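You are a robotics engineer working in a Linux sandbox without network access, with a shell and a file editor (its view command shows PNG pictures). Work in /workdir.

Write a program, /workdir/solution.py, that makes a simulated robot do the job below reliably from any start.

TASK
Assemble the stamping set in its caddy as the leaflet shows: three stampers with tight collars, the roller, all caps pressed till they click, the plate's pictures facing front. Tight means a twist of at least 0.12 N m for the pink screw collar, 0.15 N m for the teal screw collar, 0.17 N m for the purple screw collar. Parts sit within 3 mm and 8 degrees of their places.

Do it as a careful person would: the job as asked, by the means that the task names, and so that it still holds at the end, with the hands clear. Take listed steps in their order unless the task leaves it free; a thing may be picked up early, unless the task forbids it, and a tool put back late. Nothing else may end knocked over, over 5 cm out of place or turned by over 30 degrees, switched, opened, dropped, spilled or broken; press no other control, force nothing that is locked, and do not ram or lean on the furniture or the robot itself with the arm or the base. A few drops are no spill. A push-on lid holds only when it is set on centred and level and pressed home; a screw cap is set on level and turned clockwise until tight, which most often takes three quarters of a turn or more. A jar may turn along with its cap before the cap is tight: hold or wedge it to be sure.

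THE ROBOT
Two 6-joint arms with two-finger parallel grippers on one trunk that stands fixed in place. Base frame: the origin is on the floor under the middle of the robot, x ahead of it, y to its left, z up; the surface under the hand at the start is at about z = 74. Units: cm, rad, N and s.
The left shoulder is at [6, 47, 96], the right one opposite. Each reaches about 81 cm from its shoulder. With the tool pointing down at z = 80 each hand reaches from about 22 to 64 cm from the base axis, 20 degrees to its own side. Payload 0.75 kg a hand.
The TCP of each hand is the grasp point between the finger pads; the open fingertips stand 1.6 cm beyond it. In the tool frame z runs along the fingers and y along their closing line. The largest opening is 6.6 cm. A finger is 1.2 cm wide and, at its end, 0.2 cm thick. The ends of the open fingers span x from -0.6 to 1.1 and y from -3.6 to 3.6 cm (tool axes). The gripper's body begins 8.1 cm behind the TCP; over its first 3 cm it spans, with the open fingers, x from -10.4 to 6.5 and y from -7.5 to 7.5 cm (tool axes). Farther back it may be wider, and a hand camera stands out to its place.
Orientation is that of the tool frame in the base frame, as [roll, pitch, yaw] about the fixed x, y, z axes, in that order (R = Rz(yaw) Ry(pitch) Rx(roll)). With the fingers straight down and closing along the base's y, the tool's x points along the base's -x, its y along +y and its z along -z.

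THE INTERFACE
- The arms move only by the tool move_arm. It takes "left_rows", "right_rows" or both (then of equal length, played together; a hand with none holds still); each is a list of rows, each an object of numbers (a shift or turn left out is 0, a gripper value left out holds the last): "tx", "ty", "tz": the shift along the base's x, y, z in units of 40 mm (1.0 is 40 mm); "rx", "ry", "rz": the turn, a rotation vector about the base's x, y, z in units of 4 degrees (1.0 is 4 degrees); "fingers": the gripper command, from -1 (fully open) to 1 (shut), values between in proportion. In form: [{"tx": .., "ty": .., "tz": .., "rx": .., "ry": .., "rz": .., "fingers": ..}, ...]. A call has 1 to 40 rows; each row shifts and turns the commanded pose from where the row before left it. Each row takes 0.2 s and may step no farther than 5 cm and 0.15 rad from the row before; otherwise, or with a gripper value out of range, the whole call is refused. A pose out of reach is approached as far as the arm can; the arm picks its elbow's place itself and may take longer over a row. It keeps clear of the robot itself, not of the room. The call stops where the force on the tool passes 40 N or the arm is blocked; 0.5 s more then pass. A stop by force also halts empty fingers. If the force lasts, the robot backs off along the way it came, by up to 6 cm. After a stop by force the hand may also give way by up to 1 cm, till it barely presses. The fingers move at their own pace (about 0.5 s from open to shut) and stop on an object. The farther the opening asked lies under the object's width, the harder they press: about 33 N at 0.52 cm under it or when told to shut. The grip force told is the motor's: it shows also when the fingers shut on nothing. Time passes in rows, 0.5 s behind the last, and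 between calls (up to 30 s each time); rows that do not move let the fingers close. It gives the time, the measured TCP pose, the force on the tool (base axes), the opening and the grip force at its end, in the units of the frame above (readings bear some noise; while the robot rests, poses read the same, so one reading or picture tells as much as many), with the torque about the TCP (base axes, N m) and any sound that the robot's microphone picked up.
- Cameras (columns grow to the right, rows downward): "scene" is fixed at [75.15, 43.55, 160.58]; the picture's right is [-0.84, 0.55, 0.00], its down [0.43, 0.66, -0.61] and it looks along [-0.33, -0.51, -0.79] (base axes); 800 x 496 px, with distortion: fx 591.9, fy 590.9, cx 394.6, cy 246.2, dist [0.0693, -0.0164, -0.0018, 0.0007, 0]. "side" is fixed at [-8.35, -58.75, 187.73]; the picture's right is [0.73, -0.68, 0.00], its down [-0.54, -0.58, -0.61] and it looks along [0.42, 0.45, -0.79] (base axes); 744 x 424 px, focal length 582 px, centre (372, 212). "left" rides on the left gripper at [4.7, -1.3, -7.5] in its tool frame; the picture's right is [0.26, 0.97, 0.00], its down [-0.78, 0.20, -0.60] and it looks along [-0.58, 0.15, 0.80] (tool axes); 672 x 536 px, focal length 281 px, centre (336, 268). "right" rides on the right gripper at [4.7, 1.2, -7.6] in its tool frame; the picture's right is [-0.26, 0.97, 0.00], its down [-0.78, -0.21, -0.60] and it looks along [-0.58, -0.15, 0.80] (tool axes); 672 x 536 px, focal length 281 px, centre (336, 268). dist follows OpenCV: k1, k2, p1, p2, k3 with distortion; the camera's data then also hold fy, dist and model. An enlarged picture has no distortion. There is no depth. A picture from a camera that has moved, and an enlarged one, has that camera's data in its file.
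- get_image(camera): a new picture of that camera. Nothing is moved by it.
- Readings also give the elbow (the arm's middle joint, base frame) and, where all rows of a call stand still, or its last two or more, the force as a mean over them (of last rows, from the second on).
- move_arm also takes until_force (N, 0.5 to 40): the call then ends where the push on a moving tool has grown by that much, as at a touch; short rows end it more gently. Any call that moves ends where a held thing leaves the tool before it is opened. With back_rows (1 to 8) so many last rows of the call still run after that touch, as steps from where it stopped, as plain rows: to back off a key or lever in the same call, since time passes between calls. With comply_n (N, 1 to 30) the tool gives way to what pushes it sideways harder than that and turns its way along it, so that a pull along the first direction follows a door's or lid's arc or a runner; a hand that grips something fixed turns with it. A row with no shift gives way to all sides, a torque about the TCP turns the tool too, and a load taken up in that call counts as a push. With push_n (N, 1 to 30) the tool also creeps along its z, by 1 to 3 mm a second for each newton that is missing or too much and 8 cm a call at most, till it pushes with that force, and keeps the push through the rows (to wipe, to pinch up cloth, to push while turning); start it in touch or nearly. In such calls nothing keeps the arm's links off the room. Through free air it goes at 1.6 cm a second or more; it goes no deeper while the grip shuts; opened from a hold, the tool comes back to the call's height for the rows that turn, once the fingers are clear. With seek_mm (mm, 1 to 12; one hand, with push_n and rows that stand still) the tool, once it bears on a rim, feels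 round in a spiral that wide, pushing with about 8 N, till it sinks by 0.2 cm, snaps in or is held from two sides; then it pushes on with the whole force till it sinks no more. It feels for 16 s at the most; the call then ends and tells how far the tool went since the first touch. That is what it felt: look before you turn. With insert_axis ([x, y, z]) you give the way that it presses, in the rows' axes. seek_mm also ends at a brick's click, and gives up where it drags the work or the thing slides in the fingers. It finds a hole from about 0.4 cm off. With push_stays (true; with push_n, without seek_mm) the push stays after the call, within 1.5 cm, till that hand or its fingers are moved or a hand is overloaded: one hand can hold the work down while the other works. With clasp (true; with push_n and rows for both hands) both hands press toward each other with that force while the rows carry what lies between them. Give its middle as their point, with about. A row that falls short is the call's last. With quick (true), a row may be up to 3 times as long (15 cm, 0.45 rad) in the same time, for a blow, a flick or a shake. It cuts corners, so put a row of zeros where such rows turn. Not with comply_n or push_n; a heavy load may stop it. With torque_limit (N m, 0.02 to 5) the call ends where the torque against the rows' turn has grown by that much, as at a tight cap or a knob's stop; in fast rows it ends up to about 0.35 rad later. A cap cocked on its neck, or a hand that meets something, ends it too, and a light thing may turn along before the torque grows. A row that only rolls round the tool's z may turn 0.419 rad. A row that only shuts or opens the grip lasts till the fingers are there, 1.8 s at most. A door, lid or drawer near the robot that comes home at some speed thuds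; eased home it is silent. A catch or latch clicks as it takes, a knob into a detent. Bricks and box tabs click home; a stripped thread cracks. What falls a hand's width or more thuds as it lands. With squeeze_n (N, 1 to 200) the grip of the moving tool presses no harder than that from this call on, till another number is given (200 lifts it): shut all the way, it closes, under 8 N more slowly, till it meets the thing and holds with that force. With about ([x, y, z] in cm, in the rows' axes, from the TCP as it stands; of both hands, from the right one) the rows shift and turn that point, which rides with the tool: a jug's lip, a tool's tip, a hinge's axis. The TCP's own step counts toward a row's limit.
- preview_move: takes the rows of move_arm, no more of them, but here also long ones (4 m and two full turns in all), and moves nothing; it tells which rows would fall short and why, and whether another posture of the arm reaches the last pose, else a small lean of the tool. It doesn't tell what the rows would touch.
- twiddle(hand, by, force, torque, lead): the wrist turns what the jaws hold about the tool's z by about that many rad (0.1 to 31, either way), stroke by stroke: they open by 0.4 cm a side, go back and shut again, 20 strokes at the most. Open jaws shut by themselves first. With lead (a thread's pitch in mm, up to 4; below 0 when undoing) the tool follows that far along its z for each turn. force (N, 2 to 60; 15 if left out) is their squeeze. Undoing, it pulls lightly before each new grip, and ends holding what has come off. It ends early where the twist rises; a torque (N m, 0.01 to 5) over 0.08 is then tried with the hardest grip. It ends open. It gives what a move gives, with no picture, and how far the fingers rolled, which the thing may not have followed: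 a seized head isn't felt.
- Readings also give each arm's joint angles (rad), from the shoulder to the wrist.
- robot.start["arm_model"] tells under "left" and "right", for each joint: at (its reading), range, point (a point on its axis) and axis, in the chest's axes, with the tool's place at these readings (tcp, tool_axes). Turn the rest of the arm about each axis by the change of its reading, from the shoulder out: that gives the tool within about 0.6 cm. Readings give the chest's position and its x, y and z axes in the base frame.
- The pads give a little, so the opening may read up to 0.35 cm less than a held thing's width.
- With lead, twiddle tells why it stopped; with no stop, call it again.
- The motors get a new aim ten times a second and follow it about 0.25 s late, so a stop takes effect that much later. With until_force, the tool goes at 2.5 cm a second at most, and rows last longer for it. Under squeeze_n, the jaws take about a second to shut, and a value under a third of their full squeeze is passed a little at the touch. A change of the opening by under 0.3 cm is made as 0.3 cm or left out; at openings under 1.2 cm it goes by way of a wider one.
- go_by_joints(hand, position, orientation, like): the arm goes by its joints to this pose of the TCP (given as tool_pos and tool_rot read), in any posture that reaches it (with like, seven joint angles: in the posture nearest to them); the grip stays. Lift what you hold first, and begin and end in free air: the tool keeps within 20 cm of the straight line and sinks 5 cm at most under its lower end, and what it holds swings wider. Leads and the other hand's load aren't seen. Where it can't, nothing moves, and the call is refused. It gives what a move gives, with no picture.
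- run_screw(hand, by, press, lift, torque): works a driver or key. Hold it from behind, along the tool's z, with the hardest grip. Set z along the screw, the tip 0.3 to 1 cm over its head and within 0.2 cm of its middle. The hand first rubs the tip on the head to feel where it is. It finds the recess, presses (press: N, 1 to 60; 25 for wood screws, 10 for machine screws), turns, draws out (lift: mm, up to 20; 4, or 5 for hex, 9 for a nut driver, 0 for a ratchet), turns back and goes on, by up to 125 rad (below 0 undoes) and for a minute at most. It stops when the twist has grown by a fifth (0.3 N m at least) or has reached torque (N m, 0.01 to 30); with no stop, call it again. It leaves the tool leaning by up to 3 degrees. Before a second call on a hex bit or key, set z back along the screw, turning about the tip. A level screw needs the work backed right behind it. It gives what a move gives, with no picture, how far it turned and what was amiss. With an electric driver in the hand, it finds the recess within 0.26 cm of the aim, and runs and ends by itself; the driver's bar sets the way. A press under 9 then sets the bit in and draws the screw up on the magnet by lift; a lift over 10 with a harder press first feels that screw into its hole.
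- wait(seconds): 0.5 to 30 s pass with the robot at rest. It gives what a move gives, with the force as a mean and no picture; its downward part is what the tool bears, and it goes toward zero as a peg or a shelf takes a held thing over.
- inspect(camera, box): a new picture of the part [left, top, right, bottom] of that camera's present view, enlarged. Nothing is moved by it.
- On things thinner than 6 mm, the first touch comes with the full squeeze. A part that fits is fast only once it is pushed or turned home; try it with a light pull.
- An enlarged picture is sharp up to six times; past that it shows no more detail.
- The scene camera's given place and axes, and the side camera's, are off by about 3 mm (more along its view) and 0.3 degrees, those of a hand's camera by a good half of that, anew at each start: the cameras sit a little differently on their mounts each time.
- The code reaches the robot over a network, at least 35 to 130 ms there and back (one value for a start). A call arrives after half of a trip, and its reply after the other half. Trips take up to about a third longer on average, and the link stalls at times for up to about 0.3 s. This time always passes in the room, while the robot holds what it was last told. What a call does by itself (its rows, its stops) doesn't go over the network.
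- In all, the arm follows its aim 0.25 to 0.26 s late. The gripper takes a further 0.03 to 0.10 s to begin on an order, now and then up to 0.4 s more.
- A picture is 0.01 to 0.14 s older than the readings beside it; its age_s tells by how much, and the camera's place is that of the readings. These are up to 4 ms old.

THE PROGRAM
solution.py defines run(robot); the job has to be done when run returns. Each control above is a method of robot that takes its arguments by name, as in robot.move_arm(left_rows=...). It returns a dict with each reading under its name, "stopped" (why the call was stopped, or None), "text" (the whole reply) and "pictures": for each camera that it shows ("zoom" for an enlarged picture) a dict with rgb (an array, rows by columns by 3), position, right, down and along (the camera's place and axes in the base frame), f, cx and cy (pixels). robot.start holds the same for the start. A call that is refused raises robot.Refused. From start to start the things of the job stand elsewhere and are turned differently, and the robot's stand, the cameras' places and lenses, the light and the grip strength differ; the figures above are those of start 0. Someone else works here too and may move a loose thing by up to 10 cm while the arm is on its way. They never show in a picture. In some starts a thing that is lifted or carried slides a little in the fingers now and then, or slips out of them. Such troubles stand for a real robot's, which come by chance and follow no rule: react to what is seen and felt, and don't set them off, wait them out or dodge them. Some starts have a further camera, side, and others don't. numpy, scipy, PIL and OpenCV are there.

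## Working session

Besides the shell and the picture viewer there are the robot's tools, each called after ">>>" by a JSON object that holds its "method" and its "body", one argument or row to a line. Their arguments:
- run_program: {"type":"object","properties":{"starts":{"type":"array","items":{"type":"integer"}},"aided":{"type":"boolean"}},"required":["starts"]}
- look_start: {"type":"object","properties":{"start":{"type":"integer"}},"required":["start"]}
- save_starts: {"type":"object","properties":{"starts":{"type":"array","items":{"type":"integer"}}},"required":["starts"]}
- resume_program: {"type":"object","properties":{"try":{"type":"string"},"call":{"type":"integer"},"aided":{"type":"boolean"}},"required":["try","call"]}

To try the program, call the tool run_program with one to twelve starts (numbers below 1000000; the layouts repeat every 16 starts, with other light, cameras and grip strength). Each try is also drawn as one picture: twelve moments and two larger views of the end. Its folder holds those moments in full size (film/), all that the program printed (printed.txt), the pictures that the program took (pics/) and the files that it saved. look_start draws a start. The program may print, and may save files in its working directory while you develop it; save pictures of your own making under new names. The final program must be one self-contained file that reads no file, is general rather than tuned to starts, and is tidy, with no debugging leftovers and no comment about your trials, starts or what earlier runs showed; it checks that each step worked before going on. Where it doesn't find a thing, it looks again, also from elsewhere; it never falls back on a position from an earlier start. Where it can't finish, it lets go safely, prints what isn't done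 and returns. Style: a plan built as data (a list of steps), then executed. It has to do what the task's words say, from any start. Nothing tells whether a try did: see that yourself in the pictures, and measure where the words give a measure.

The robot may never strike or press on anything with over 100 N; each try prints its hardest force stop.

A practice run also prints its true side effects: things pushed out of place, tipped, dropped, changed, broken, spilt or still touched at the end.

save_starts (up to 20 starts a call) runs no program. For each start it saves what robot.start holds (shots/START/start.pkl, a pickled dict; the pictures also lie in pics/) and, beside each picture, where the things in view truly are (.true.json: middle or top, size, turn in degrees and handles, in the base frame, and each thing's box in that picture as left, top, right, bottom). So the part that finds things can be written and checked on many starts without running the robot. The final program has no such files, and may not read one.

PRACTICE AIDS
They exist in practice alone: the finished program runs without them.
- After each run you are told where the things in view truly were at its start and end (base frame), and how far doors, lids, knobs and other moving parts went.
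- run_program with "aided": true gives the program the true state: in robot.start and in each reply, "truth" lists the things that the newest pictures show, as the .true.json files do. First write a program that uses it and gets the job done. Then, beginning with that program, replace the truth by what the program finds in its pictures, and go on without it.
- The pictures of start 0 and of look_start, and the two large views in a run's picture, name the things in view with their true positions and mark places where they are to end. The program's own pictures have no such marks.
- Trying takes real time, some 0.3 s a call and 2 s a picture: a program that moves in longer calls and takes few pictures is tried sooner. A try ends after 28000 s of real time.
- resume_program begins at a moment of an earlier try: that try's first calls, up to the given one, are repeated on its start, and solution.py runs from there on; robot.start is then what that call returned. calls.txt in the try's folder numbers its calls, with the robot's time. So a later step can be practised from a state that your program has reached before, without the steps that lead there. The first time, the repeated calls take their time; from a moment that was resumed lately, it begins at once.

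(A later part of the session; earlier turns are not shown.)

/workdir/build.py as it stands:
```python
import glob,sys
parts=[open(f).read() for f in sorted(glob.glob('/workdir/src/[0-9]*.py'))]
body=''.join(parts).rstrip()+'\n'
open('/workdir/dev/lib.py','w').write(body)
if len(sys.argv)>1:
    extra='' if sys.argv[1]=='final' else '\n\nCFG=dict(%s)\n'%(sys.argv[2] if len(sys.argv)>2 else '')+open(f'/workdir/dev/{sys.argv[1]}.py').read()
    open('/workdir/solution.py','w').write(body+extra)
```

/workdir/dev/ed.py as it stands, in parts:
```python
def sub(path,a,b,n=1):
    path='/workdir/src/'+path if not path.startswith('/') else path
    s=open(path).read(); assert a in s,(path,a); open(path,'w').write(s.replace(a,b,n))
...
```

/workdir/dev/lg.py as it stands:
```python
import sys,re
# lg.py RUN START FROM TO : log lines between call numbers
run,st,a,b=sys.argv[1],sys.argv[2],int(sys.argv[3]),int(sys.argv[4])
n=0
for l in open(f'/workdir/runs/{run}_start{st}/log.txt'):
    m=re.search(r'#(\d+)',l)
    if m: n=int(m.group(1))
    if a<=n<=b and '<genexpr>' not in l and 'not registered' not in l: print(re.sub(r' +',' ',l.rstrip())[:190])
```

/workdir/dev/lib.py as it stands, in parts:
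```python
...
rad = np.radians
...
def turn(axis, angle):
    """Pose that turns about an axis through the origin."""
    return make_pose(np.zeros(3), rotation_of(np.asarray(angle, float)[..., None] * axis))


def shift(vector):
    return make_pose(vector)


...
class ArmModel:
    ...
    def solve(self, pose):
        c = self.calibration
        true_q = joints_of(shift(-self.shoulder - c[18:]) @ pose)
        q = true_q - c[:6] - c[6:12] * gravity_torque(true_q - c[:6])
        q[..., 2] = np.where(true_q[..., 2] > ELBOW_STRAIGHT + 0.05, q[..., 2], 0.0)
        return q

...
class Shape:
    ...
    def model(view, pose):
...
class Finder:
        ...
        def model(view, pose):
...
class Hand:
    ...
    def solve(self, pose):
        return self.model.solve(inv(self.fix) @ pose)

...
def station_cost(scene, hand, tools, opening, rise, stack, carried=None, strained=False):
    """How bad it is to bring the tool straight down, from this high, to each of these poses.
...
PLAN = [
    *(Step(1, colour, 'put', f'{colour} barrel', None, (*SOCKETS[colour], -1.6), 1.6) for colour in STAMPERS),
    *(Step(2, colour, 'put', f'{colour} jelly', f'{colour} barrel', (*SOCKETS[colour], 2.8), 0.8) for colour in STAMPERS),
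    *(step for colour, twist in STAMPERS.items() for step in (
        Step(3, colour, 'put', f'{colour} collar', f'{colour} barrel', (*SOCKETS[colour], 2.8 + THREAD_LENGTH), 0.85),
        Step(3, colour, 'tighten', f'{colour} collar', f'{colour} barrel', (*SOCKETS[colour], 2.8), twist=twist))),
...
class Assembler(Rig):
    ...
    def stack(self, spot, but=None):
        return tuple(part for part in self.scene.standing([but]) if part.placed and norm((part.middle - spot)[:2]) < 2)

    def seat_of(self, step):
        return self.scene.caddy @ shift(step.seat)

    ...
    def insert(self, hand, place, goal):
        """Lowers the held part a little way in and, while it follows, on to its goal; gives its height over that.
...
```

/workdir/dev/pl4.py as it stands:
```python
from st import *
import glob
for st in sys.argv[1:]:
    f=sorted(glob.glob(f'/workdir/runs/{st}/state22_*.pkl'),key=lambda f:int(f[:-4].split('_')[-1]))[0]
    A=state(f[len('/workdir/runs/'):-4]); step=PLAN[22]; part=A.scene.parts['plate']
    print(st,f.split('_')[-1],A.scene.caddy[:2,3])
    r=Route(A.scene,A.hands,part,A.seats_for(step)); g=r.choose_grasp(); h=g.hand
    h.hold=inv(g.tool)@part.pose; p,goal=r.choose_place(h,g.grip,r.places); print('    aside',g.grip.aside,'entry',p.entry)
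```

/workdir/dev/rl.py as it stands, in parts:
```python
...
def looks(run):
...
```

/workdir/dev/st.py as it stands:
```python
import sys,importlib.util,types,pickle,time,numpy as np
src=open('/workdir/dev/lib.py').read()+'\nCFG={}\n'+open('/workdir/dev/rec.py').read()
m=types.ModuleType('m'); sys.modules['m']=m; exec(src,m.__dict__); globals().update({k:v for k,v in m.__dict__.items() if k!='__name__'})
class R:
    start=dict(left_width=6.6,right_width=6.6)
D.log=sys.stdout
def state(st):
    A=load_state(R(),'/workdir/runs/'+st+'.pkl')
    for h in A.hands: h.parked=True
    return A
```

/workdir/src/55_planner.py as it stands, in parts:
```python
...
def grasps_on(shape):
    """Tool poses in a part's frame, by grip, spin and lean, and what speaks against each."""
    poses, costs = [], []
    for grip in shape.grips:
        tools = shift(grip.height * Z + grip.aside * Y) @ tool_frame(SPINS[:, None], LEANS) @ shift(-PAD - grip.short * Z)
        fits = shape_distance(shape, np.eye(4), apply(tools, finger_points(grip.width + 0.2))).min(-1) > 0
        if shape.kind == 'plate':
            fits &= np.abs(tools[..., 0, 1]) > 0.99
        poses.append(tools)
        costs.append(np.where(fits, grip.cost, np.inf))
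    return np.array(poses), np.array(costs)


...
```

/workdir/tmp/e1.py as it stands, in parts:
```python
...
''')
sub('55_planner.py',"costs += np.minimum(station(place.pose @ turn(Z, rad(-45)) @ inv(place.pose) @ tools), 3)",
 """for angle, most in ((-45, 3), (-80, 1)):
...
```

```bash
cd /workdir; python - <<'E'
import sys; sys.path.insert(0,'/workdir/dev')
from ed import *
sub('55_planner.py',"fits &= np.abs(tools[..., 0, 1]) > 0.99","fits &= (np.abs(tools[..., 0, 1]) > 0.99) & (tools[..., 1, 0] * grip.aside < 0)")
sub('55_planner.py','''and what speaks against each."""''','''and what speaks against each.

    The plate is held flat between the pads, with its larger part on the camera's side.
    """''')
E
python build.py rec "troubles=1,peek=1,state='/workdir/runs/041_start123/state22_1347.pkl'"; cd dev;  python pl4.py 041_start130 041_start138 | grep -v grasp
```

```text
041_start130 1299.pkl [48.37 -7.27]
  place seat right tilt 15 az 89 camz 0.3 q [0.66 0.97 0.86 0.16 1.18 2.21]
    aside -0.8 entry 1.6
041_start138 1253.pkl [43.19 -2.73]
  place seat left tilt 22 az -90 camz 0.4 q [-0.75  0.94  0.94 -0.31  1.03 -2.15]
    aside 2.0 entry 1.6
```

>>> {"method": "resume_program", "body": {
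  "try": "041_start123",
  "call": 1347,
  "aided": true
}}

```text
start 123: the program ran to its end; ended at 2200 s after 125 calls; force stops 0; side effects: none; picture: runs/045_start123/film.png
truly, at the start (base frame, cm): pink stamper barrel middle [67.7, 21.7, 75.2], turned 94.0 degrees; small jelly head middle [41.4, 15.2, 76.0], turned -146.0 degrees; teal stamper barrel middle [68.3, 15.7, 75.6], turned -89.0 degrees; medium jelly head middle [38.6, 26.6, 76.0], turned 89.0 degrees; purple stamper barrel middle [46.9, 26.7, 77.4], turned 105.0 degrees; large jelly head middle [51.9, 18.9, 76.0], turned -11.0 degrees; roller handle middle [36.4, -19.6, 80.6], turned -10.0 degrees; refill roll middle [51.7, -29.2, 77.2], turned -90.0 degrees; winter picture plate middle [37.4, -11.5, 77.8], turned -90.0 degrees; pink screw collar middle [59.0, -21.0, 75.6], turned -90.0 degrees; pink dust cap middle [37.3, -29.5, 75.8], turned -90.0 degrees; teal screw collar middle [44.5, -29.5, 75.6], turned -90.0 degrees; teal dust cap middle [37.3, 1.0, 75.8], turned -90.0 degrees; purple screw collar middle [46.1, -21.1, 75.6], turned -3.0 degrees; purple dust cap middle [37.7, 10.0, 75.8], turned -90.0 degrees; yellow end cap middle [51.7, -21.2, 75.4], turned -90.0 degrees
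truly, at the end (base frame, cm): pink stamper barrel middle [51.7, 8.3, 78.2], turned 87.0 degrees; teal stamper barrel middle [51.6, 1.9, 78.2], turned -91.0 degrees; purple stamper barrel middle [51.6, -5.3, 78.2], turned 148.0 degrees; roller handle middle [51.6, -12.3, 81.0], turned -35.0 degrees; refill roll middle [51.5, -12.2, 83.5], turned -20.0 degrees; winter picture plate middle [57.2, -1.5, 78.6], turned -90.0 degrees; pink screw collar middle [51.7, 8.3, 80.8], turned -31.0 degrees; pink dust cap middle [51.7, 8.3, 82.1], turned -135.0 degrees; teal screw collar middle [51.6, 1.9, 80.8], turned -21.0 degrees; teal dust cap middle [51.7, 1.9, 82.1], turned -110.0 degrees; purple screw collar middle [51.6, -5.3, 80.8], turned -117.0 degrees; purple dust cap middle [51.6, -5.3, 82.1], turned -111.0 degrees; yellow end cap middle [51.6, -12.3, 86.6], turned 158.0 degrees; wrist cushion middle [50.9, 65.3, 75.9], turned -88.0 degrees
done 24 of 24 calls 1472 real 119 []
```

```bash
cd /workdir; python dev/lg.py 045 123 1340 1600 | cut -c1-150 | head -60
```

```text
STEP 22 put plate #1347 t2059
 grasp right tilt 30 az 90 camz 0.5 q [0.6 0.45 1.98 0.92 0.56 1.46] h5.2 rise 2.6 5 0.1s
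 #1353 locate s0.97 [ 37.76 -10.7 77.78] err [ 0.2 0.09 -0.02] tilt 3/5
 grasp right tilt 29 az 96 camz 0.5 q [0.59 0.48 1.9 0.84 0.65 1.56] h5.2 rise 2.6 5 0.1s
 #1357 locate s0.97 [ 37.65 -10.7 77.76] err [ 0.09 0.09 -0.04] tilt 4/5
 #1361 peek glide [37.5, -11.5, 77.8] 5 -90.0 w1.86 pad [ 37.55 -13.39 80.37]
 #1363 peek glide [37.5, -11.5, 77.8] 5 -90.0 w1.86 pad [ 38.02 -13.39 80.11]
 #1363 down [0.26 0.04 0.17] [0.57 0.48 1.9 0.88 0.67 1.52] F [-5.9 -4.2 2.9]
 #1365 peek fingers [37.6, -11.5, 77.8] 7 -90.0 w0.12 pad [ 37.91 -13.31 80.1 ]
 #1366 held s0.98 sup0.98 w0.12 foot [-0.58 -0.09 6.53] err [ 0.06 0.16 -0.06] tilt 6/7
 #1368 peek glide [37.5, -11.4, 81.7] 5 -90.0 w0.09 pad [ 37.77 -13.25 84.07]
 #1369 held s0.99 sup0.99 w0.09 foot [-0.47 -0.04 6.55] err [0.04 0.19 0.05] tilt 6/5
 place seat right tilt 30 az 80 camz 0.5 q [0.57 1.07 0.69 0.5 1.04 1.95]
 #1374 held s0.99 sup0.99 w0.09 foot [-0.58 -0.06 6.53] err [ 0. -0.05 -0.1 ] tilt 5/6
 #1383 held s0.99 sup0.99 w0.09 foot [-0.62 -0.07 6.52] err [ 0.02 -0.06 -0.1 ] tilt 5/6
 #1392 held s0.99 sup0.99 w0.09 foot [-0.61 -0.06 6.52] err [ 0.04 -0.09 -0.07] tilt 5/6
 #1401 held s0.99 sup0.99 w0.09 foot [-0.67 -0.07 6.51] err [-0. -0.12 -0.1 ] tilt 5/6
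 #1401 insert from [0.06 0.07 1.81] [-0.4 -0.1 0.1] true [0.06 0.2 1.91]
 #1403 peek lower [56.9, -1.2, 79.9] 6 -90.0 w0.09 pad [56.69 -3.3 82.11]
 #1405 peek lower [57.1, -1.2, 79.8] 3 -90.0 w0.12 pad [57.04 -3.29 82.07]
 #1405 INS plate seat 0.85 F [-1. -4. 12.] | 11 d-7,19 | 95 d39,6
 #1407 peek relax [57.1, -1.2, 79.9] 5 -90.0 w0.12 pad [56.89 -3.27 82.12]
 #1409 peek glide [57.3, -1.2, 82.1] 6 -91.0 w0.09 pad [57.05 -3.27 84.36]
 #1410 held s0.98 sup0.98 w0.09 foot [-0.66 -0.06 6.51] err [-0.03 -0.09 -0.1 ] tilt 5/6
 place seat right tilt 32 az 78 camz 0.5 q [0.57 1.02 0.81 0.54 0.94 1.89]
 #1415 held s0.99 sup0.99 w0.09 foot [-0.67 -0.04 6.51] err [-0.06 -0.09 -0.06] tilt 7/7
 #1422 held s1.00 sup1.00 w0.09 foot [-0.67 -0.05 6.5 ] err [-0.07 -0.14 -0.1 ] tilt 7/8
 #1422 insert from [-0. -0.05 1.52] [-0.1 -0. -0.1] true [0.07 0.1 1.62]
 #1424 peek lower [56.9, -1.6, 79.7] 8 -90.0 w0.09 pad [56.53 -3.63 81.9 ]
 #1426 peek lower [56.9, -1.5, 79.5] 7 -90.0 w0.09 pad [56.64 -3.61 81.71]
 #1426 INS plate seat 0.31 F [6. 2. 7.] | -7 d-2,-7 | 41 d11,9
 #1428 peek relax [56.9, -1.5, 79.5] 8 -90.0 w0.09 pad [56.58 -3.65 81.67]
 #1430 peek fingers [57.0, -1.5, 78.6] 5 -90.0 w0.59 pad [56.65 -3.61 81.75]
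 #1432 peek glide [57.3, -1.5, 78.6] 0 -90.0 w0.62 pad [57.3 -3.68 81.9 ]
 #1434 peek glide [57.2, -1.5, 78.6] 0 -90.0 w0.59 pad [57.26 -3.85 81.65]
 #1434 guided w0.59 pad [ 0.06 -2.34 6.05] F [18.9 12.1 -3.6]
 #1436 peek relax [57.2, -1.5, 78.6] 0 -90.0 w0.59 pad [57.21 -3.86 81.62]
 #1438 peek fingers [57.2, -1.5, 78.6] 0 -90.0 w1.89 pad [57.29 -3.75 81.96]
 #1440 peek glide [57.2, -1.5, 78.6] 0 -90.0 w1.89 pad [57.27 -3.81 84.18]
 => truth [57.2, -1.5, 78.6] tilt 0 yaw -90.0 off seat [-0. 0. -0.]
STEP 23 push_home plate #1440 t2184
 #1458 wedged s0.99 [ 0.05 -0.04 -0.02] [ 0. -1.] err [ 0.05 -0.04 -0.02] tilt 1/0
 #1458 wedged s0.71 [ 0.07 -0.01 0.04] [1. 1.] err [ 0.07 -0.01 0.04] tilt 1/0
 => truth [57.2, -1.5, 78.6] tilt 0 yaw -90.0 off seat [-0. 0. -0.]
 #1472 survey 0s caddy [53.57 -1.29 77.2 ] leaflet [69.59 -7.81]
```

```bash
cd /workdir; python build.py rec "troubles=1,state='/workdir/runs/041_start128/state22_1318.pkl'"
```

```text
(no output)
```

>>> {"method": "resume_program", "body": {
  "try": "041_start128",
  "call": 1318,
  "aided": true
}}

```text
start 128: the program ran to its end; ended at 2029 s after 79 calls; force stops 0; side effects: none; picture: runs/046_start128/film.png
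truly, at the start (base frame, cm): pink stamper barrel middle [60.6, 13.7, 77.4], turned 76.0 degrees; small jelly head middle [37.6, 31.9, 74.9], turned 161.0 degrees; teal stamper barrel middle [65.4, 3.9, 76.6], turned -69.0 degrees; medium jelly head middle [35.2, 5.4, 76.0], turned -17.0 degrees; purple stamper barrel middle [36.9, 21.2, 77.4], turned 19.0 degrees; large jelly head middle [44.8, 18.8, 76.0], turned -59.0 degrees; roller handle middle [64.6, -21.8, 79.8], turned 109.0 degrees; refill roll middle [51.7, -29.2, 77.2], turned -90.0 degrees; winter picture plate middle [37.4, -11.5, 77.8], turned -90.0 degrees; pink screw collar middle [59.0, -21.0, 75.6], turned -90.0 degrees; pink dust cap middle [37.3, -29.5, 75.8], turned -90.0 degrees; teal screw collar middle [44.5, -29.5, 75.6], turned -90.0 degrees; teal dust cap middle [37.0, -1.5, 75.8], turned -145.0 degrees; purple screw collar middle [44.5, -21.2, 75.6], turned -90.0 degrees; purple dust cap middle [36.3, 11.6, 75.8], turned -37.0 degrees; yellow end cap middle [51.7, -21.2, 75.4], turned -90.0 degrees
truly, at the end (base frame, cm): pink stamper barrel middle [51.6, 8.2, 78.2], turned 26.0 degrees; teal stamper barrel middle [51.6, 1.8, 78.2], turned -31.0 degrees; purple stamper barrel middle [51.5, -5.3, 78.2], turned 89.0 degrees; roller handle middle [51.5, -12.4, 81.0], turned 88.0 degrees; refill roll middle [51.5, -12.4, 83.5], turned -50.0 degrees; winter picture plate middle [57.2, -1.6, 78.6], turned -90.0 degrees; pink screw collar middle [51.6, 8.2, 80.8], turned -30.0 degrees; pink dust cap middle [51.6, 8.3, 82.1], turned -150.0 degrees; teal screw collar middle [51.6, 1.8, 80.8], turned -15.0 degrees; teal dust cap middle [51.6, 1.8, 82.1], turned -92.0 degrees; purple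 screw collar middle [51.5, -5.3, 80.8], turned 15.0 degrees; purple dust cap middle [51.5, -5.3, 82.1], turned -111.0 degrees; yellow end cap middle [51.5, -12.4, 86.6], turned 170.0 degrees
done 24 of 24 calls 1397 real 61 []
```

```bash
cd /workdir; python build.py rec "troubles=1,state='/workdir/runs/041_start124/state22_1387.pkl'"
```

```text
(no output)
```

>>> {"method": "resume_program", "body": {
  "try": "041_start124",
  "call": 1387,
  "aided": true
}}

```text
start 124: the program ran to its end; ended at 2225 s after 82 calls; force stops 0; side effects: none; picture: runs/047_start124/film.png
truly, at the start (base frame, cm): pink stamper barrel middle [65.3, 19.3, 76.6], turned 155.0 degrees; small jelly head middle [45.5, 11.3, 76.0], turned -48.0 degrees; teal stamper barrel middle [66.3, 3.5, 75.6], turned 100.0 degrees; medium jelly head middle [34.7, 23.2, 76.0], turned 101.0 degrees; purple stamper barrel middle [43.0, 18.9, 77.4], turned -127.0 degrees; large jelly head middle [51.1, 24.1, 76.0], turned 99.0 degrees; roller handle middle [66.8, -33.5, 79.8], turned -13.0 degrees; refill roll middle [51.7, -29.2, 77.2], turned -90.0 degrees; winter picture plate middle [37.4, -11.5, 77.8], turned -90.0 degrees; pink screw collar middle [59.0, -21.0, 75.6], turned -90.0 degrees; pink dust cap middle [37.3, -29.5, 75.8], turned -90.0 degrees; teal screw collar middle [44.5, -29.5, 75.6], turned -90.0 degrees; teal dust cap middle [35.6, -1.2, 75.8], turned -42.0 degrees; purple screw collar middle [44.5, -21.2, 75.6], turned -90.0 degrees; purple dust cap middle [37.7, 10.0, 75.8], turned -90.0 degrees; yellow end cap middle [51.7, -21.2, 75.4], turned -90.0 degrees
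truly, at the end (base frame, cm): pink stamper barrel middle [51.6, 8.3, 78.2], turned 147.0 degrees; teal stamper barrel middle [51.6, 1.9, 78.2], turned 88.0 degrees; purple stamper barrel middle [51.5, -5.3, 78.2], turned -91.0 degrees; roller handle middle [51.5, -12.3, 81.0], turned -83.0 degrees; refill roll middle [51.5, -12.3, 83.5], turned 28.0 degrees; winter picture plate middle [57.0, -1.5, 78.6], turned -90.0 degrees; pink screw collar middle [51.6, 8.3, 80.8], turned 1.0 degrees; pink dust cap middle [51.6, 8.3, 82.1], turned -140.0 degrees; teal screw collar middle [51.6, 1.9, 80.8], turned 20.0 degrees; teal dust cap middle [51.6, 1.9, 82.1], turned 8.0 degrees; purple screw collar middle [51.5, -5.3, 80.8], turned 18.0 degrees; purple dust cap middle [51.5, -5.3, 82.3], turned -118.0 degrees; yellow end cap middle [51.5, -12.3, 86.6], turned 156.0 degrees
done 24 of 24 calls 1469 real 60 []
```

```bash
cd /workdir; python dev/lg.py 046 128 1300 1700 | cut -c1-170 | head -50;  python dev/lg.py 047 124 1300 1700 | cut -c1-170 | head -40
```

```text
STEP 22 put plate #1318 t1942
 grasp left tilt 45 az -90 camz 0.7 q [-0.92 0.86 1.3 -1.02 0.51 -1.71] h5.2 rise 2.6 5 0.1s
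 #1328 locate s0.95 [ 38.09 -11.55 77.84] err [0.2 0.05 0.04] tilt 3/5
 grasp left tilt 45 az -92 camz 0.7 q [-0.91 0.87 1.27 -0.99 0.55 -1.77] h5.2 rise 2.6 5 0.1s
 #1334 locate s0.95 [ 38.04 -11.54 77.81] err [0.16 0.06 0.01] tilt 4/5
 #1338 down [ 0.2 -0.24 0.27] [-0.9 0.89 1.22 -0.94 0.59 -1.83] F [-5. 7. 3.4]
 #1340 held s0.97 sup0.97 w0.10 foot [-2.22 0.02 6.02] err [0.12 0.1 0.02] tilt 5/5
 #1342 held s0.99 sup0.99 w0.10 foot [-2.19 -0.1 6.05] err [0.07 0.02 0.05] tilt 4/4
 place seat left tilt 45 az -85 camz 0.7 q [-0.57 1.11 0.74 -0.79 0.89 -1.73]
 #1347 held s0.99 sup0.99 w0.10 foot [-2.26 -0.08 6.01] err [0.05 0.18 0.13] tilt 5/5
 #1356 held s0.98 sup0.98 w0.10 foot [-2.29 -0.09 5.98] err [0.1 0.16 0.12] tilt 5/5
 #1356 insert from [-0.03 0.07 1.63] [ 0.4 -0.1 0.1] true [-0.14 -0.11 1.51]
 #1358 INS plate seat 0.36 F [-3. 3. 6.] | 17 d6,8 | 46 d9,-3
 #1362 guided w0.59 pad [-0.02 1.78 6.38] F [ 19.3 -11.1 -6. ]
 => truth [57.2, -1.6, 78.6] tilt 0 yaw -90.0 off seat [ 0. -0.11 -0. ]
STEP 23 push_home plate #1365 t2017
 #1383 wedged s0.99 [-0.04 -0.11 -0.01] [ 0. -2.] err [-0.04 0. -0.01] tilt 2/0
 #1383 wedged s0.76 [ 0.11 -0.06 0.1 ] [-0. -2.] err [0.11 0.05 0.1 ] tilt 2/0
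 => truth [57.2, -1.6, 78.6] tilt 0 yaw -90.0 off seat [ 0. -0.11 -0. ]
 #1397 survey 0s caddy [53.89 -2.1 77.2 ] leaflet [71.01 -9.26]
STEP 22 put plate #1387 t2125
 grasp left tilt 45 az -91 camz 0.7 q [-0.93 0.88 1.26 -0.95 0.55 -1.82] h5.2 rise 2.6 5 0.1s
 #1397 locate s0.97 [ 37.13 -11.16 77.82] err [-0.03 0.03 0.02] tilt 6/5
 grasp left tilt 45 az -84 camz 0.7 q [-0.97 0.83 1.35 -0.97 0.4 -1.71] h5.2 rise 2.6 5 0.1s
 #1401 locate s0.97 [ 37.16 -11.15 77.81] err [-0. 0.05 0.01] tilt 6/5
 #1405 down [-0.11 0.16 -0.25] [-0.97 0.83 1.35 -0.95 0.41 -1.75] F [-5.4 7. 4.9]
 #1407 held s0.92 sup0.92 w0.10 foot [-1.26 -0.1 6.04] err [ 0.07 -0.17 0.05] tilt 7/6
 #1409 held s0.96 sup0.96 w0.10 foot [-1.15 -0.04 6.07] err [ 0.02 -0.14 0.1 ] tilt 6/5
 place seat left tilt 43 az -81 camz 0.7 q [-0.59 1.07 0.81 -0.72 0.84 -1.76]
 #1414 held s0.98 sup0.98 w0.10 foot [-1.25 0.03 6.03] err [ 0.03 -0.13 0.05] tilt 8/8
 land 4 [-0.25 0.04 -0.24] trim [ 2. 4. -1. -3. 2. 6.]
 #1423 held s0.98 sup0.98 w0.10 foot [-1.28 0.02 6.01] err [ 0.04 -0.06 0.07] tilt 8/8
 #1428 held s0.99 sup0.99 w0.10 foot [-1.31 0.03 6.02] err [ 0.05 -0.11 -0.04] tilt 8/8
 #1428 insert from [-0.01 -0.01 1.34] [-0.1 0.1 -0.2] true [-0.06 0.11 1.38]
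 #1430 INS plate seat 0.02 F [-7. 5. 2.] | 10 d3,-1 | 12 d3,-7
 #1434 guided w0.63 pad [-0.02 2.31 5.3 ] F [ 17.6 -10.5 -5.8]
 => truth [57.0, -1.5, 78.6] tilt 4 yaw -90.0 off seat [-0.2 0.01 -0. ]
STEP 23 push_home plate #1437 t2210
 #1455 wedged s0.86 [-0.26 -0. 0.12] [-0. -2.] err [-0.06 -0.01 0.12] tilt 2/4
 #1455 wedged s0.97 [-0.16 0.03 -0.05] [ 0. -5.] err [ 0.04 0.02 -0.05] tilt 5/4
 => truth [57.0, -1.5, 78.6] tilt 4 yaw -90.0 off seat [-0.2 0.01 -0. ]
 #1469 survey 0s caddy [53.56 -1.7 77.2 ] leaflet [69.62 2.07]
```

```bash
cd /workdir; python dev/lg.py 041 132 720 1000 | cut -c1-170 | head -70;  python dev/lg.py 041 132 55 130 | cut -c1-170 | head -30
```

```text
 #721 MOVED teal barrel [51.6, 1.9, 78.8] 0 -> [51.5, 1.9, 78.2] 0
 #721 MOVED teal jelly [51.5, 1.9, 81.8] 0 -> [51.5, 1.9, 81.2] 0
 #740 stroke 1086 w3.95 0.03 -0.05 -0.07 -0.02 -0.03 0.02 0.13 0.14 0.17 0.21 0.21 0.19 0.24 0.37 TIGHT
 #745 measure_seated teal collar s0.83 sup0.80 moved [ 0.08 -0.03 0. ] err [ 0.1 -0.03 0. ] tilt 1/1
 => truth [51.6, 1.9, 80.8] tilt 1 yaw 50.0 off seat [-0.01 -0. -0. ]
STEP 10 put pink collar #745 t1128
 grasp right tilt 45 az -0 camz -0.7 q [ 0.59 0.82 1.54 -1.3 0.43 1.79] h1.1 rise 2.1 1 0.4s
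 #755 locate s0.97 [ 59.24 -19.95 75.67] err [-0. 0.02 0.07] tilt 0/0
 grasp right tilt 45 az 1 camz -0.7 q [ 0.58 0.81 1.55 -1.32 0.4 1.79] h1.1 rise 2.1 1 0.4s
 #759 locate s0.97 [ 59.21 -19.97 75.66] err [-0.03 0. 0.06] tilt 0/0
 #765 held s0.95 sup0.94 w3.20 foot [1.31 0.01 1.69] err [ 0.05 -0.01 -0.05] tilt 1/1
 #767 held s0.92 sup0.89 w3.20 foot [1.31 0. 1.69] err [ 0.06 -0.02 0.01] tilt 1/1
 place seat right tilt 47 az 69 camz -0.7 q [ 0.78 1.05 0.84 0.64 0.55 -0.8 ]
 #772 held s0.94 sup0.93 w3.20 foot [1.32 0. 1.69] err [-0.01 0.13 0.1 ] tilt 0/2
 #772 stray pink barrel s0.67 sup0.64 moved [0.02 0.03 0.04] err [0.06 0.11 0.03] tilt 2/0 dyaw 0
 #781 held s0.90 sup0.87 w3.20 foot [ 1.32 -0. 1.69] err [0.12 0.11 0.12] tilt 0/2
 #781 stray pink barrel s0.61 sup0.61 moved [0.01 0.02 0.02] err [0.07 0.07 0.02] tilt 1/0 dyaw 0
 #790 held s0.90 sup0.87 w3.20 foot [ 1.33 -0. 1.69] err [0.09 0.1 0.1 ] tilt 0/2
 #790 stray pink barrel s0.57 sup0.54 moved [0.01 0.02 0.02] err [0.04 0.08 0.02] tilt 1/0 dyaw 0
 #790 insert from [ 0.03 -0.02 1.35] [ 0.1 -0.2 0.1] true [-0.06 -0.13 1.25]
 #794 MOVED pink barrel [51.5, 8.3, 78.2] 2 -> [51.6, 8.3, 78.7] 1
 #794 MOVED pink jelly [51.4, 8.3, 81.2] 2 -> [51.7, 8.4, 81.7] 1
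 #794 INS pink collar seat 0.59 F [-10. -16. 4.] | 61 d25,16 tw20 | PUSH -64 d-14,-15 tw20 | 69 d29,13 tw14
 #796 MOVED pink barrel [51.7, 8.3, 79.1] 3 -> [52.0, 8.6, 80.1] 3
 #796 MOVED pink jelly [51.9, 8.4, 82.1] 3 -> [52.2, 8.6, 83.2] 3
 #797 MOVED pink barrel [52.0, 8.6, 80.1] 3 -> [44.8, 11.1, 76.2] 85
 #797 MOVED pink jelly [52.2, 8.6, 83.2] 3 -> [43.0, 8.3, 76.5] 86
 #800 measure_seated pink collar s0.00 sup0.00 moved [0. 0. 0.] err [ 8.82 -0.3 4.95] tilt 0/86
 #808 inspect True [46.4 7.15 95.56]
 #808 measure_seated pink collar s0.18 sup0.12 moved [0.01 0. 0. ] err [ 8.83 -0.3 4.95] tilt 0/86
 TROUBLE #808 the pink collar does not show in its place
 restate True left [ -6. -13. 28. 2. -13. 7.] -> [-5. -0. 1. -1. 3. 1.]
 #865 survey 45s caddy [53.54 -2.27 77.2 ] leaflet [73.25 0.29]
 pink barrel [44.51 11.2 76.03] s0.64 az -125 err [-0.13 0.27 -0.17] tilt 87/86
 pink jelly [42.16 8.58 75.73] s0.49 az -124 err [-0.58 0.45 -0.67] tilt 99/87
 pink collar [51.66 8.03 81.35] s0.58 az 0 err [ 8.82 -0.3 4.95] tilt 0/86
STEP 2 put pink barrel #865 t1301
 grasp left tilt 33 az -124 camz -0.5 q [-0.54 0.85 1.33 -0.76 1.06 2.1 ] h4.4 rise 2.9 66 11.0s
 #873 locate s0.65 [44.63 10.76 75.98] err [-0.01 -0.17 -0.22] tilt 86/86
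 grasp left tilt 19 az -125 camz -0.3 q [-0.63 0.82 1.3 -0.48 1.02 1.84] h4.4 rise 2.9 66 0.1s
 #877 locate s0.66 [44.7 10.79 76.04] err [ 0.06 -0.14 -0.16] tilt 85/86
 #881 down [ 0.31 -0.21 0.24] [-0.63 0.83 1.28 -0.5 1.03 1.85] F [-9.3 5.8 2.8]
 #882 MOVED pink collar [42.8, 8.6, 76.4] 86 -> [43.3, 8.4, 76.5] 86
 TROUBLE #882 the fingers are 3.1 cm apart and do not hold the part
 #941 survey 36s caddy [53.54 -2.27 77.2 ] leaflet [73.25 0.29]
 pink barrel [44.84 10.99 76.04] s0.65 az -120 err [-0.1 0.26 -0.16] tilt 87/86
 pink jelly [43.63 7.89 75.73] s0.50 az -126 err [ 0.89 -0.24 -0.67] tilt 99/87
 pink collar [51.66 8.03 81.35] s0.66 az 0 err [8.32 0. 4.95] tilt 0/86
STEP 2 put pink barrel #941 t1410
 grasp left tilt 34 az 59 camz 0.6 q [-0.96 1.06 0.93 0.44 1.43 1.09] h4.4 rise 2.9 1 0.1s
 #949 MOVED pink jelly [42.7, 8.4, 76.4] 87 -> [43.3, 8.2, 76.4] 86
 #949 locate s0.76 [45.12 10.92 76.07] err [ 0.18 0.19 -0.13] tilt 87/86
 grasp left tilt 34 az 59 camz 0.6 q [-0.96 1.07 0.9 0.44 1.44 1.1 ] h4.4 rise 2.9 1 0.1s
 #955 locate s0.75 [45.09 10.9 76.07] err [ 0.15 0.16 -0.13] tilt 87/86
 #961 held s0.74 sup0.60 w2.83 foot [4.02 0.15 3.43] err [ 0.22 0.13 -0.2 ] tilt 87/86
 #962 MOVED pink jelly [43.2, 8.2, 76.4] 87 -> [43.1, 8.5, 78.0] 87
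 #962 MOVED pink collar [43.2, 8.3, 76.5] 86 -> [43.2, 8.6, 78.1] 87
 #963 held s0.64 sup0.54 w2.83 foot [4.01 0.14 3.44] err [ 0.14 0.21 -0.13] tilt 87/87
 place seat left tilt 53 az -2 camz -0.8 q [-0.88 0.77 1.54 1.31 0.63 -1.9 ]
 #964 MOVED pink jelly [43.1, 8.5, 78.1] 87 -> [42.9, 8.7, 85.0] 87
 #964 MOVED pink collar [43.2, 8.6, 78.1] 87 -> [42.9, 8.8, 85.0] 86
 #965 MOVED pink jelly [42.9, 8.7, 85.0] 87 -> [50.9, 9.0, 90.3] 2
 #965 MOVED pink collar [42.9, 8.8, 85.0] 86 -> [50.8, 9.0, 90.5] 2
 #966 MOVED pink jelly [50.9, 9.0, 90.3] 2 -> [51.0, 8.6, 84.5] 1
 #966 MOVED pink collar [50.8, 9.0, 90.5] 2 -> [51.0, 8.6, 84.7] 1
 #968 held s0.45 sup0.36 w2.83 foot [3.99 0.12 3.45] err [ 0.38 -0.17 -0.05] tilt 0/1 dyaw -22
 #969 MOVED pink jelly [51.0, 8.6, 84.5] 1 -> [51.0, 7.7, 84.9] 2
 #969 MOVED pink collar [51.0, 8.6, 84.7] 1 -> [50.9, 7.7, 85.0] 2
 #970 MOVED pink jelly [51.0, 7.7, 84.9] 2 -> [51.2, 8.6, 83.4] 2
 #970 MOVED pink collar [50.9, 7.7, 85.0] 2 -> [51.2, 8.6, 83.5] 2
 #61 survey 167s caddy [53.54 -2.27 77.2 ] leaflet [73.25 0.29]
 teal barrel [63.59 -9.59 76.99] s0.88 az -10 err [ 0.45 0.08 -0.41] tilt 2/0 dyaw 0
STEP 1 put teal barrel #61 t69
 grasp right tilt 36 az 32 camz -0.6 q [0.56 1.01 0.92 0.04 0.57 0.06] h4.4 rise 2.4 1 0.4s
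 #67 locate s0.88 [63.36 -9.52 77.24] err [ 0.22 0.15 -0.16] tilt 1/0 dyaw 1
 grasp right tilt 36 az 31 camz -0.6 q [0.57 1. 0.94 0. 0.57 0.09] h4.4 rise 2.3 1 0.4s
 #73 look right fix [-0.38 0.15 0.96] [1.11 0.32 0.43]
 #73 locate s0.88 [63.74 -8.7 77.09] err [ 0.6 0.97 -0.31] tilt 5/0 dyaw -2
 TROUBLE #78 the fingers are 2.8 cm apart and do not hold the part
 #99 survey 9s caddy [53.54 -2.27 77.2 ] leaflet [73.25 0.29]
 teal barrel [63.74 -8.7 77.09] s0.87 az 34 err [ 0.5 1.07 -0.31] tilt 5/0 dyaw -2
STEP 0 put purple barrel #99 t137
 grasp left tilt 38 az 48 camz -0.6 q [-0.88 0.43 2.11 0.76 0.9 -2.25] h4.4 rise 2.3 1 0.9s
 #105 locate s0.91 [36.37 27.85 77.36] err [ 0.13 -0.28 -0.04] tilt 1/0 dyaw -1
 grasp left tilt 36 az 46 camz -0.6 q [-0.86 0.41 2.13 0.76 0.87 -2.23] h4.4 rise 2.3 1 0.9s
 #109 locate s0.91 [36.3 27.83 77.4 ] err [ 0.06 -0.3 -0. ] tilt 0/0 dyaw -1
 #115 held s0.84 sup0.80 w4.00 foot [ 3.18 -0.06 4.22] err [ 0.02 -0.35 0.03] tilt 1/0 dyaw -1
 #117 held s0.84 sup0.75 w4.00 foot [ 3.19 -0.06 4.2 ] err [ 0.08 -0.34 0.07] tilt 1/0 dyaw -1
 place seat left tilt 37 az -59 camz -0.6 q [-0.79 1. 0.9 -0.33 0.59 0.5 ]
 #122 held s0.80 sup0.70 w4.00 foot [ 3.21 -0.05 4.17] err [ 0.01 -0.05 0.09] tilt 1/1 dyaw -0
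```

```bash
cd /workdir/dev; cat > tmp_v.py <<'E'
from st import *
from rl import looks
A=state('041_start132/state10_745'); L=looks('041_start132'); l=[l for l in L if l['n']==790][0]
h=A.hands[1]; step=PLAN[10]; seat=A.seat_of(step); h.hold=l['hold']; h.part=A.scene.parts['pink collar']
T=shift(-1.35*Z)@l['tool']; ax=seat[:3,3]
for a in range(0,91,10):
    P=shift(ax)@turn(Z,-rad(a))@shift(-ax)@T
    print(a,h.model.solve(P),station_cost(A.scene,h,P[None],4.9,3.0,A.stack(ax),h.part))
E
python tmp_v.py; sed -n '790,798p' ../runs/041_start132/calls.txt; python lg.py 041 132 640 722 | cut -c1-170 | grep -v "held\|stray"
```

```text
0 [ 0.78  1.05  0.84  0.66  0.54 -0.82] [1.53]
10 [ 0.82  1.01  0.92  0.41  0.42 -0.45] [3.03]
20 [ 0.87  1.01  0.93 -0.01  0.38  0.08] [4.69]
30 [ 0.91  1.02  0.9  -0.38  0.45  0.57] [4.2]
40 [ 0.95  1.07  0.81 -0.58  0.6   0.87] [3.08]
50 [ 0.99  1.16  0.62 -0.65  0.8   1.03] [3.67]
60 [ 1.02  1.37  0.   -0.64  1.09  1.05] [inf]
70 [ 1.05  1.37  0.   -0.7   1.22  1.22] [inf]
80 [ 1.06  1.37  0.   -0.74  1.36  1.36] [inf]
90 [ 1.07  1.37  0.   -0.76  1.49  1.48] [inf]
790 1205.7 s get_image
791 1210.8 s move_arm
792 1212.0 s move_arm
793 1217.6 s move_arm
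794 1220.9 s move_arm
795 1222.1 s move_arm
796 1223.2 s move_arm
797 1224.3 s move_arm
798 1225.7 s move_arm
 #644 stroke 375 w3.95 -0.02 -0.00
 #655 stroke 465 w3.92 -0.05 0.03
 #664 stroke 555 w3.90 0.00 -0.03
 #673 stroke 645 w3.90 0.00 -0.03
 #682 stroke 735 w3.90 -0.05 0.04
 #691 stroke 825 w3.90 0.02 0.03
 #706 stroke 915 w3.90 -0.01 -0.04 0.02 0.02 0.04 0.06
 #719 stroke 1005 w3.92 0.00 -0.02 -0.01 0.02 0.05 0.06
 #721 MOVED teal barrel [51.6, 1.9, 78.8] 0 -> [51.5, 1.9, 78.2] 0
 #721 MOVED teal jelly [51.5, 1.9, 81.8] 0 -> [51.5, 1.9, 81.2] 0
```

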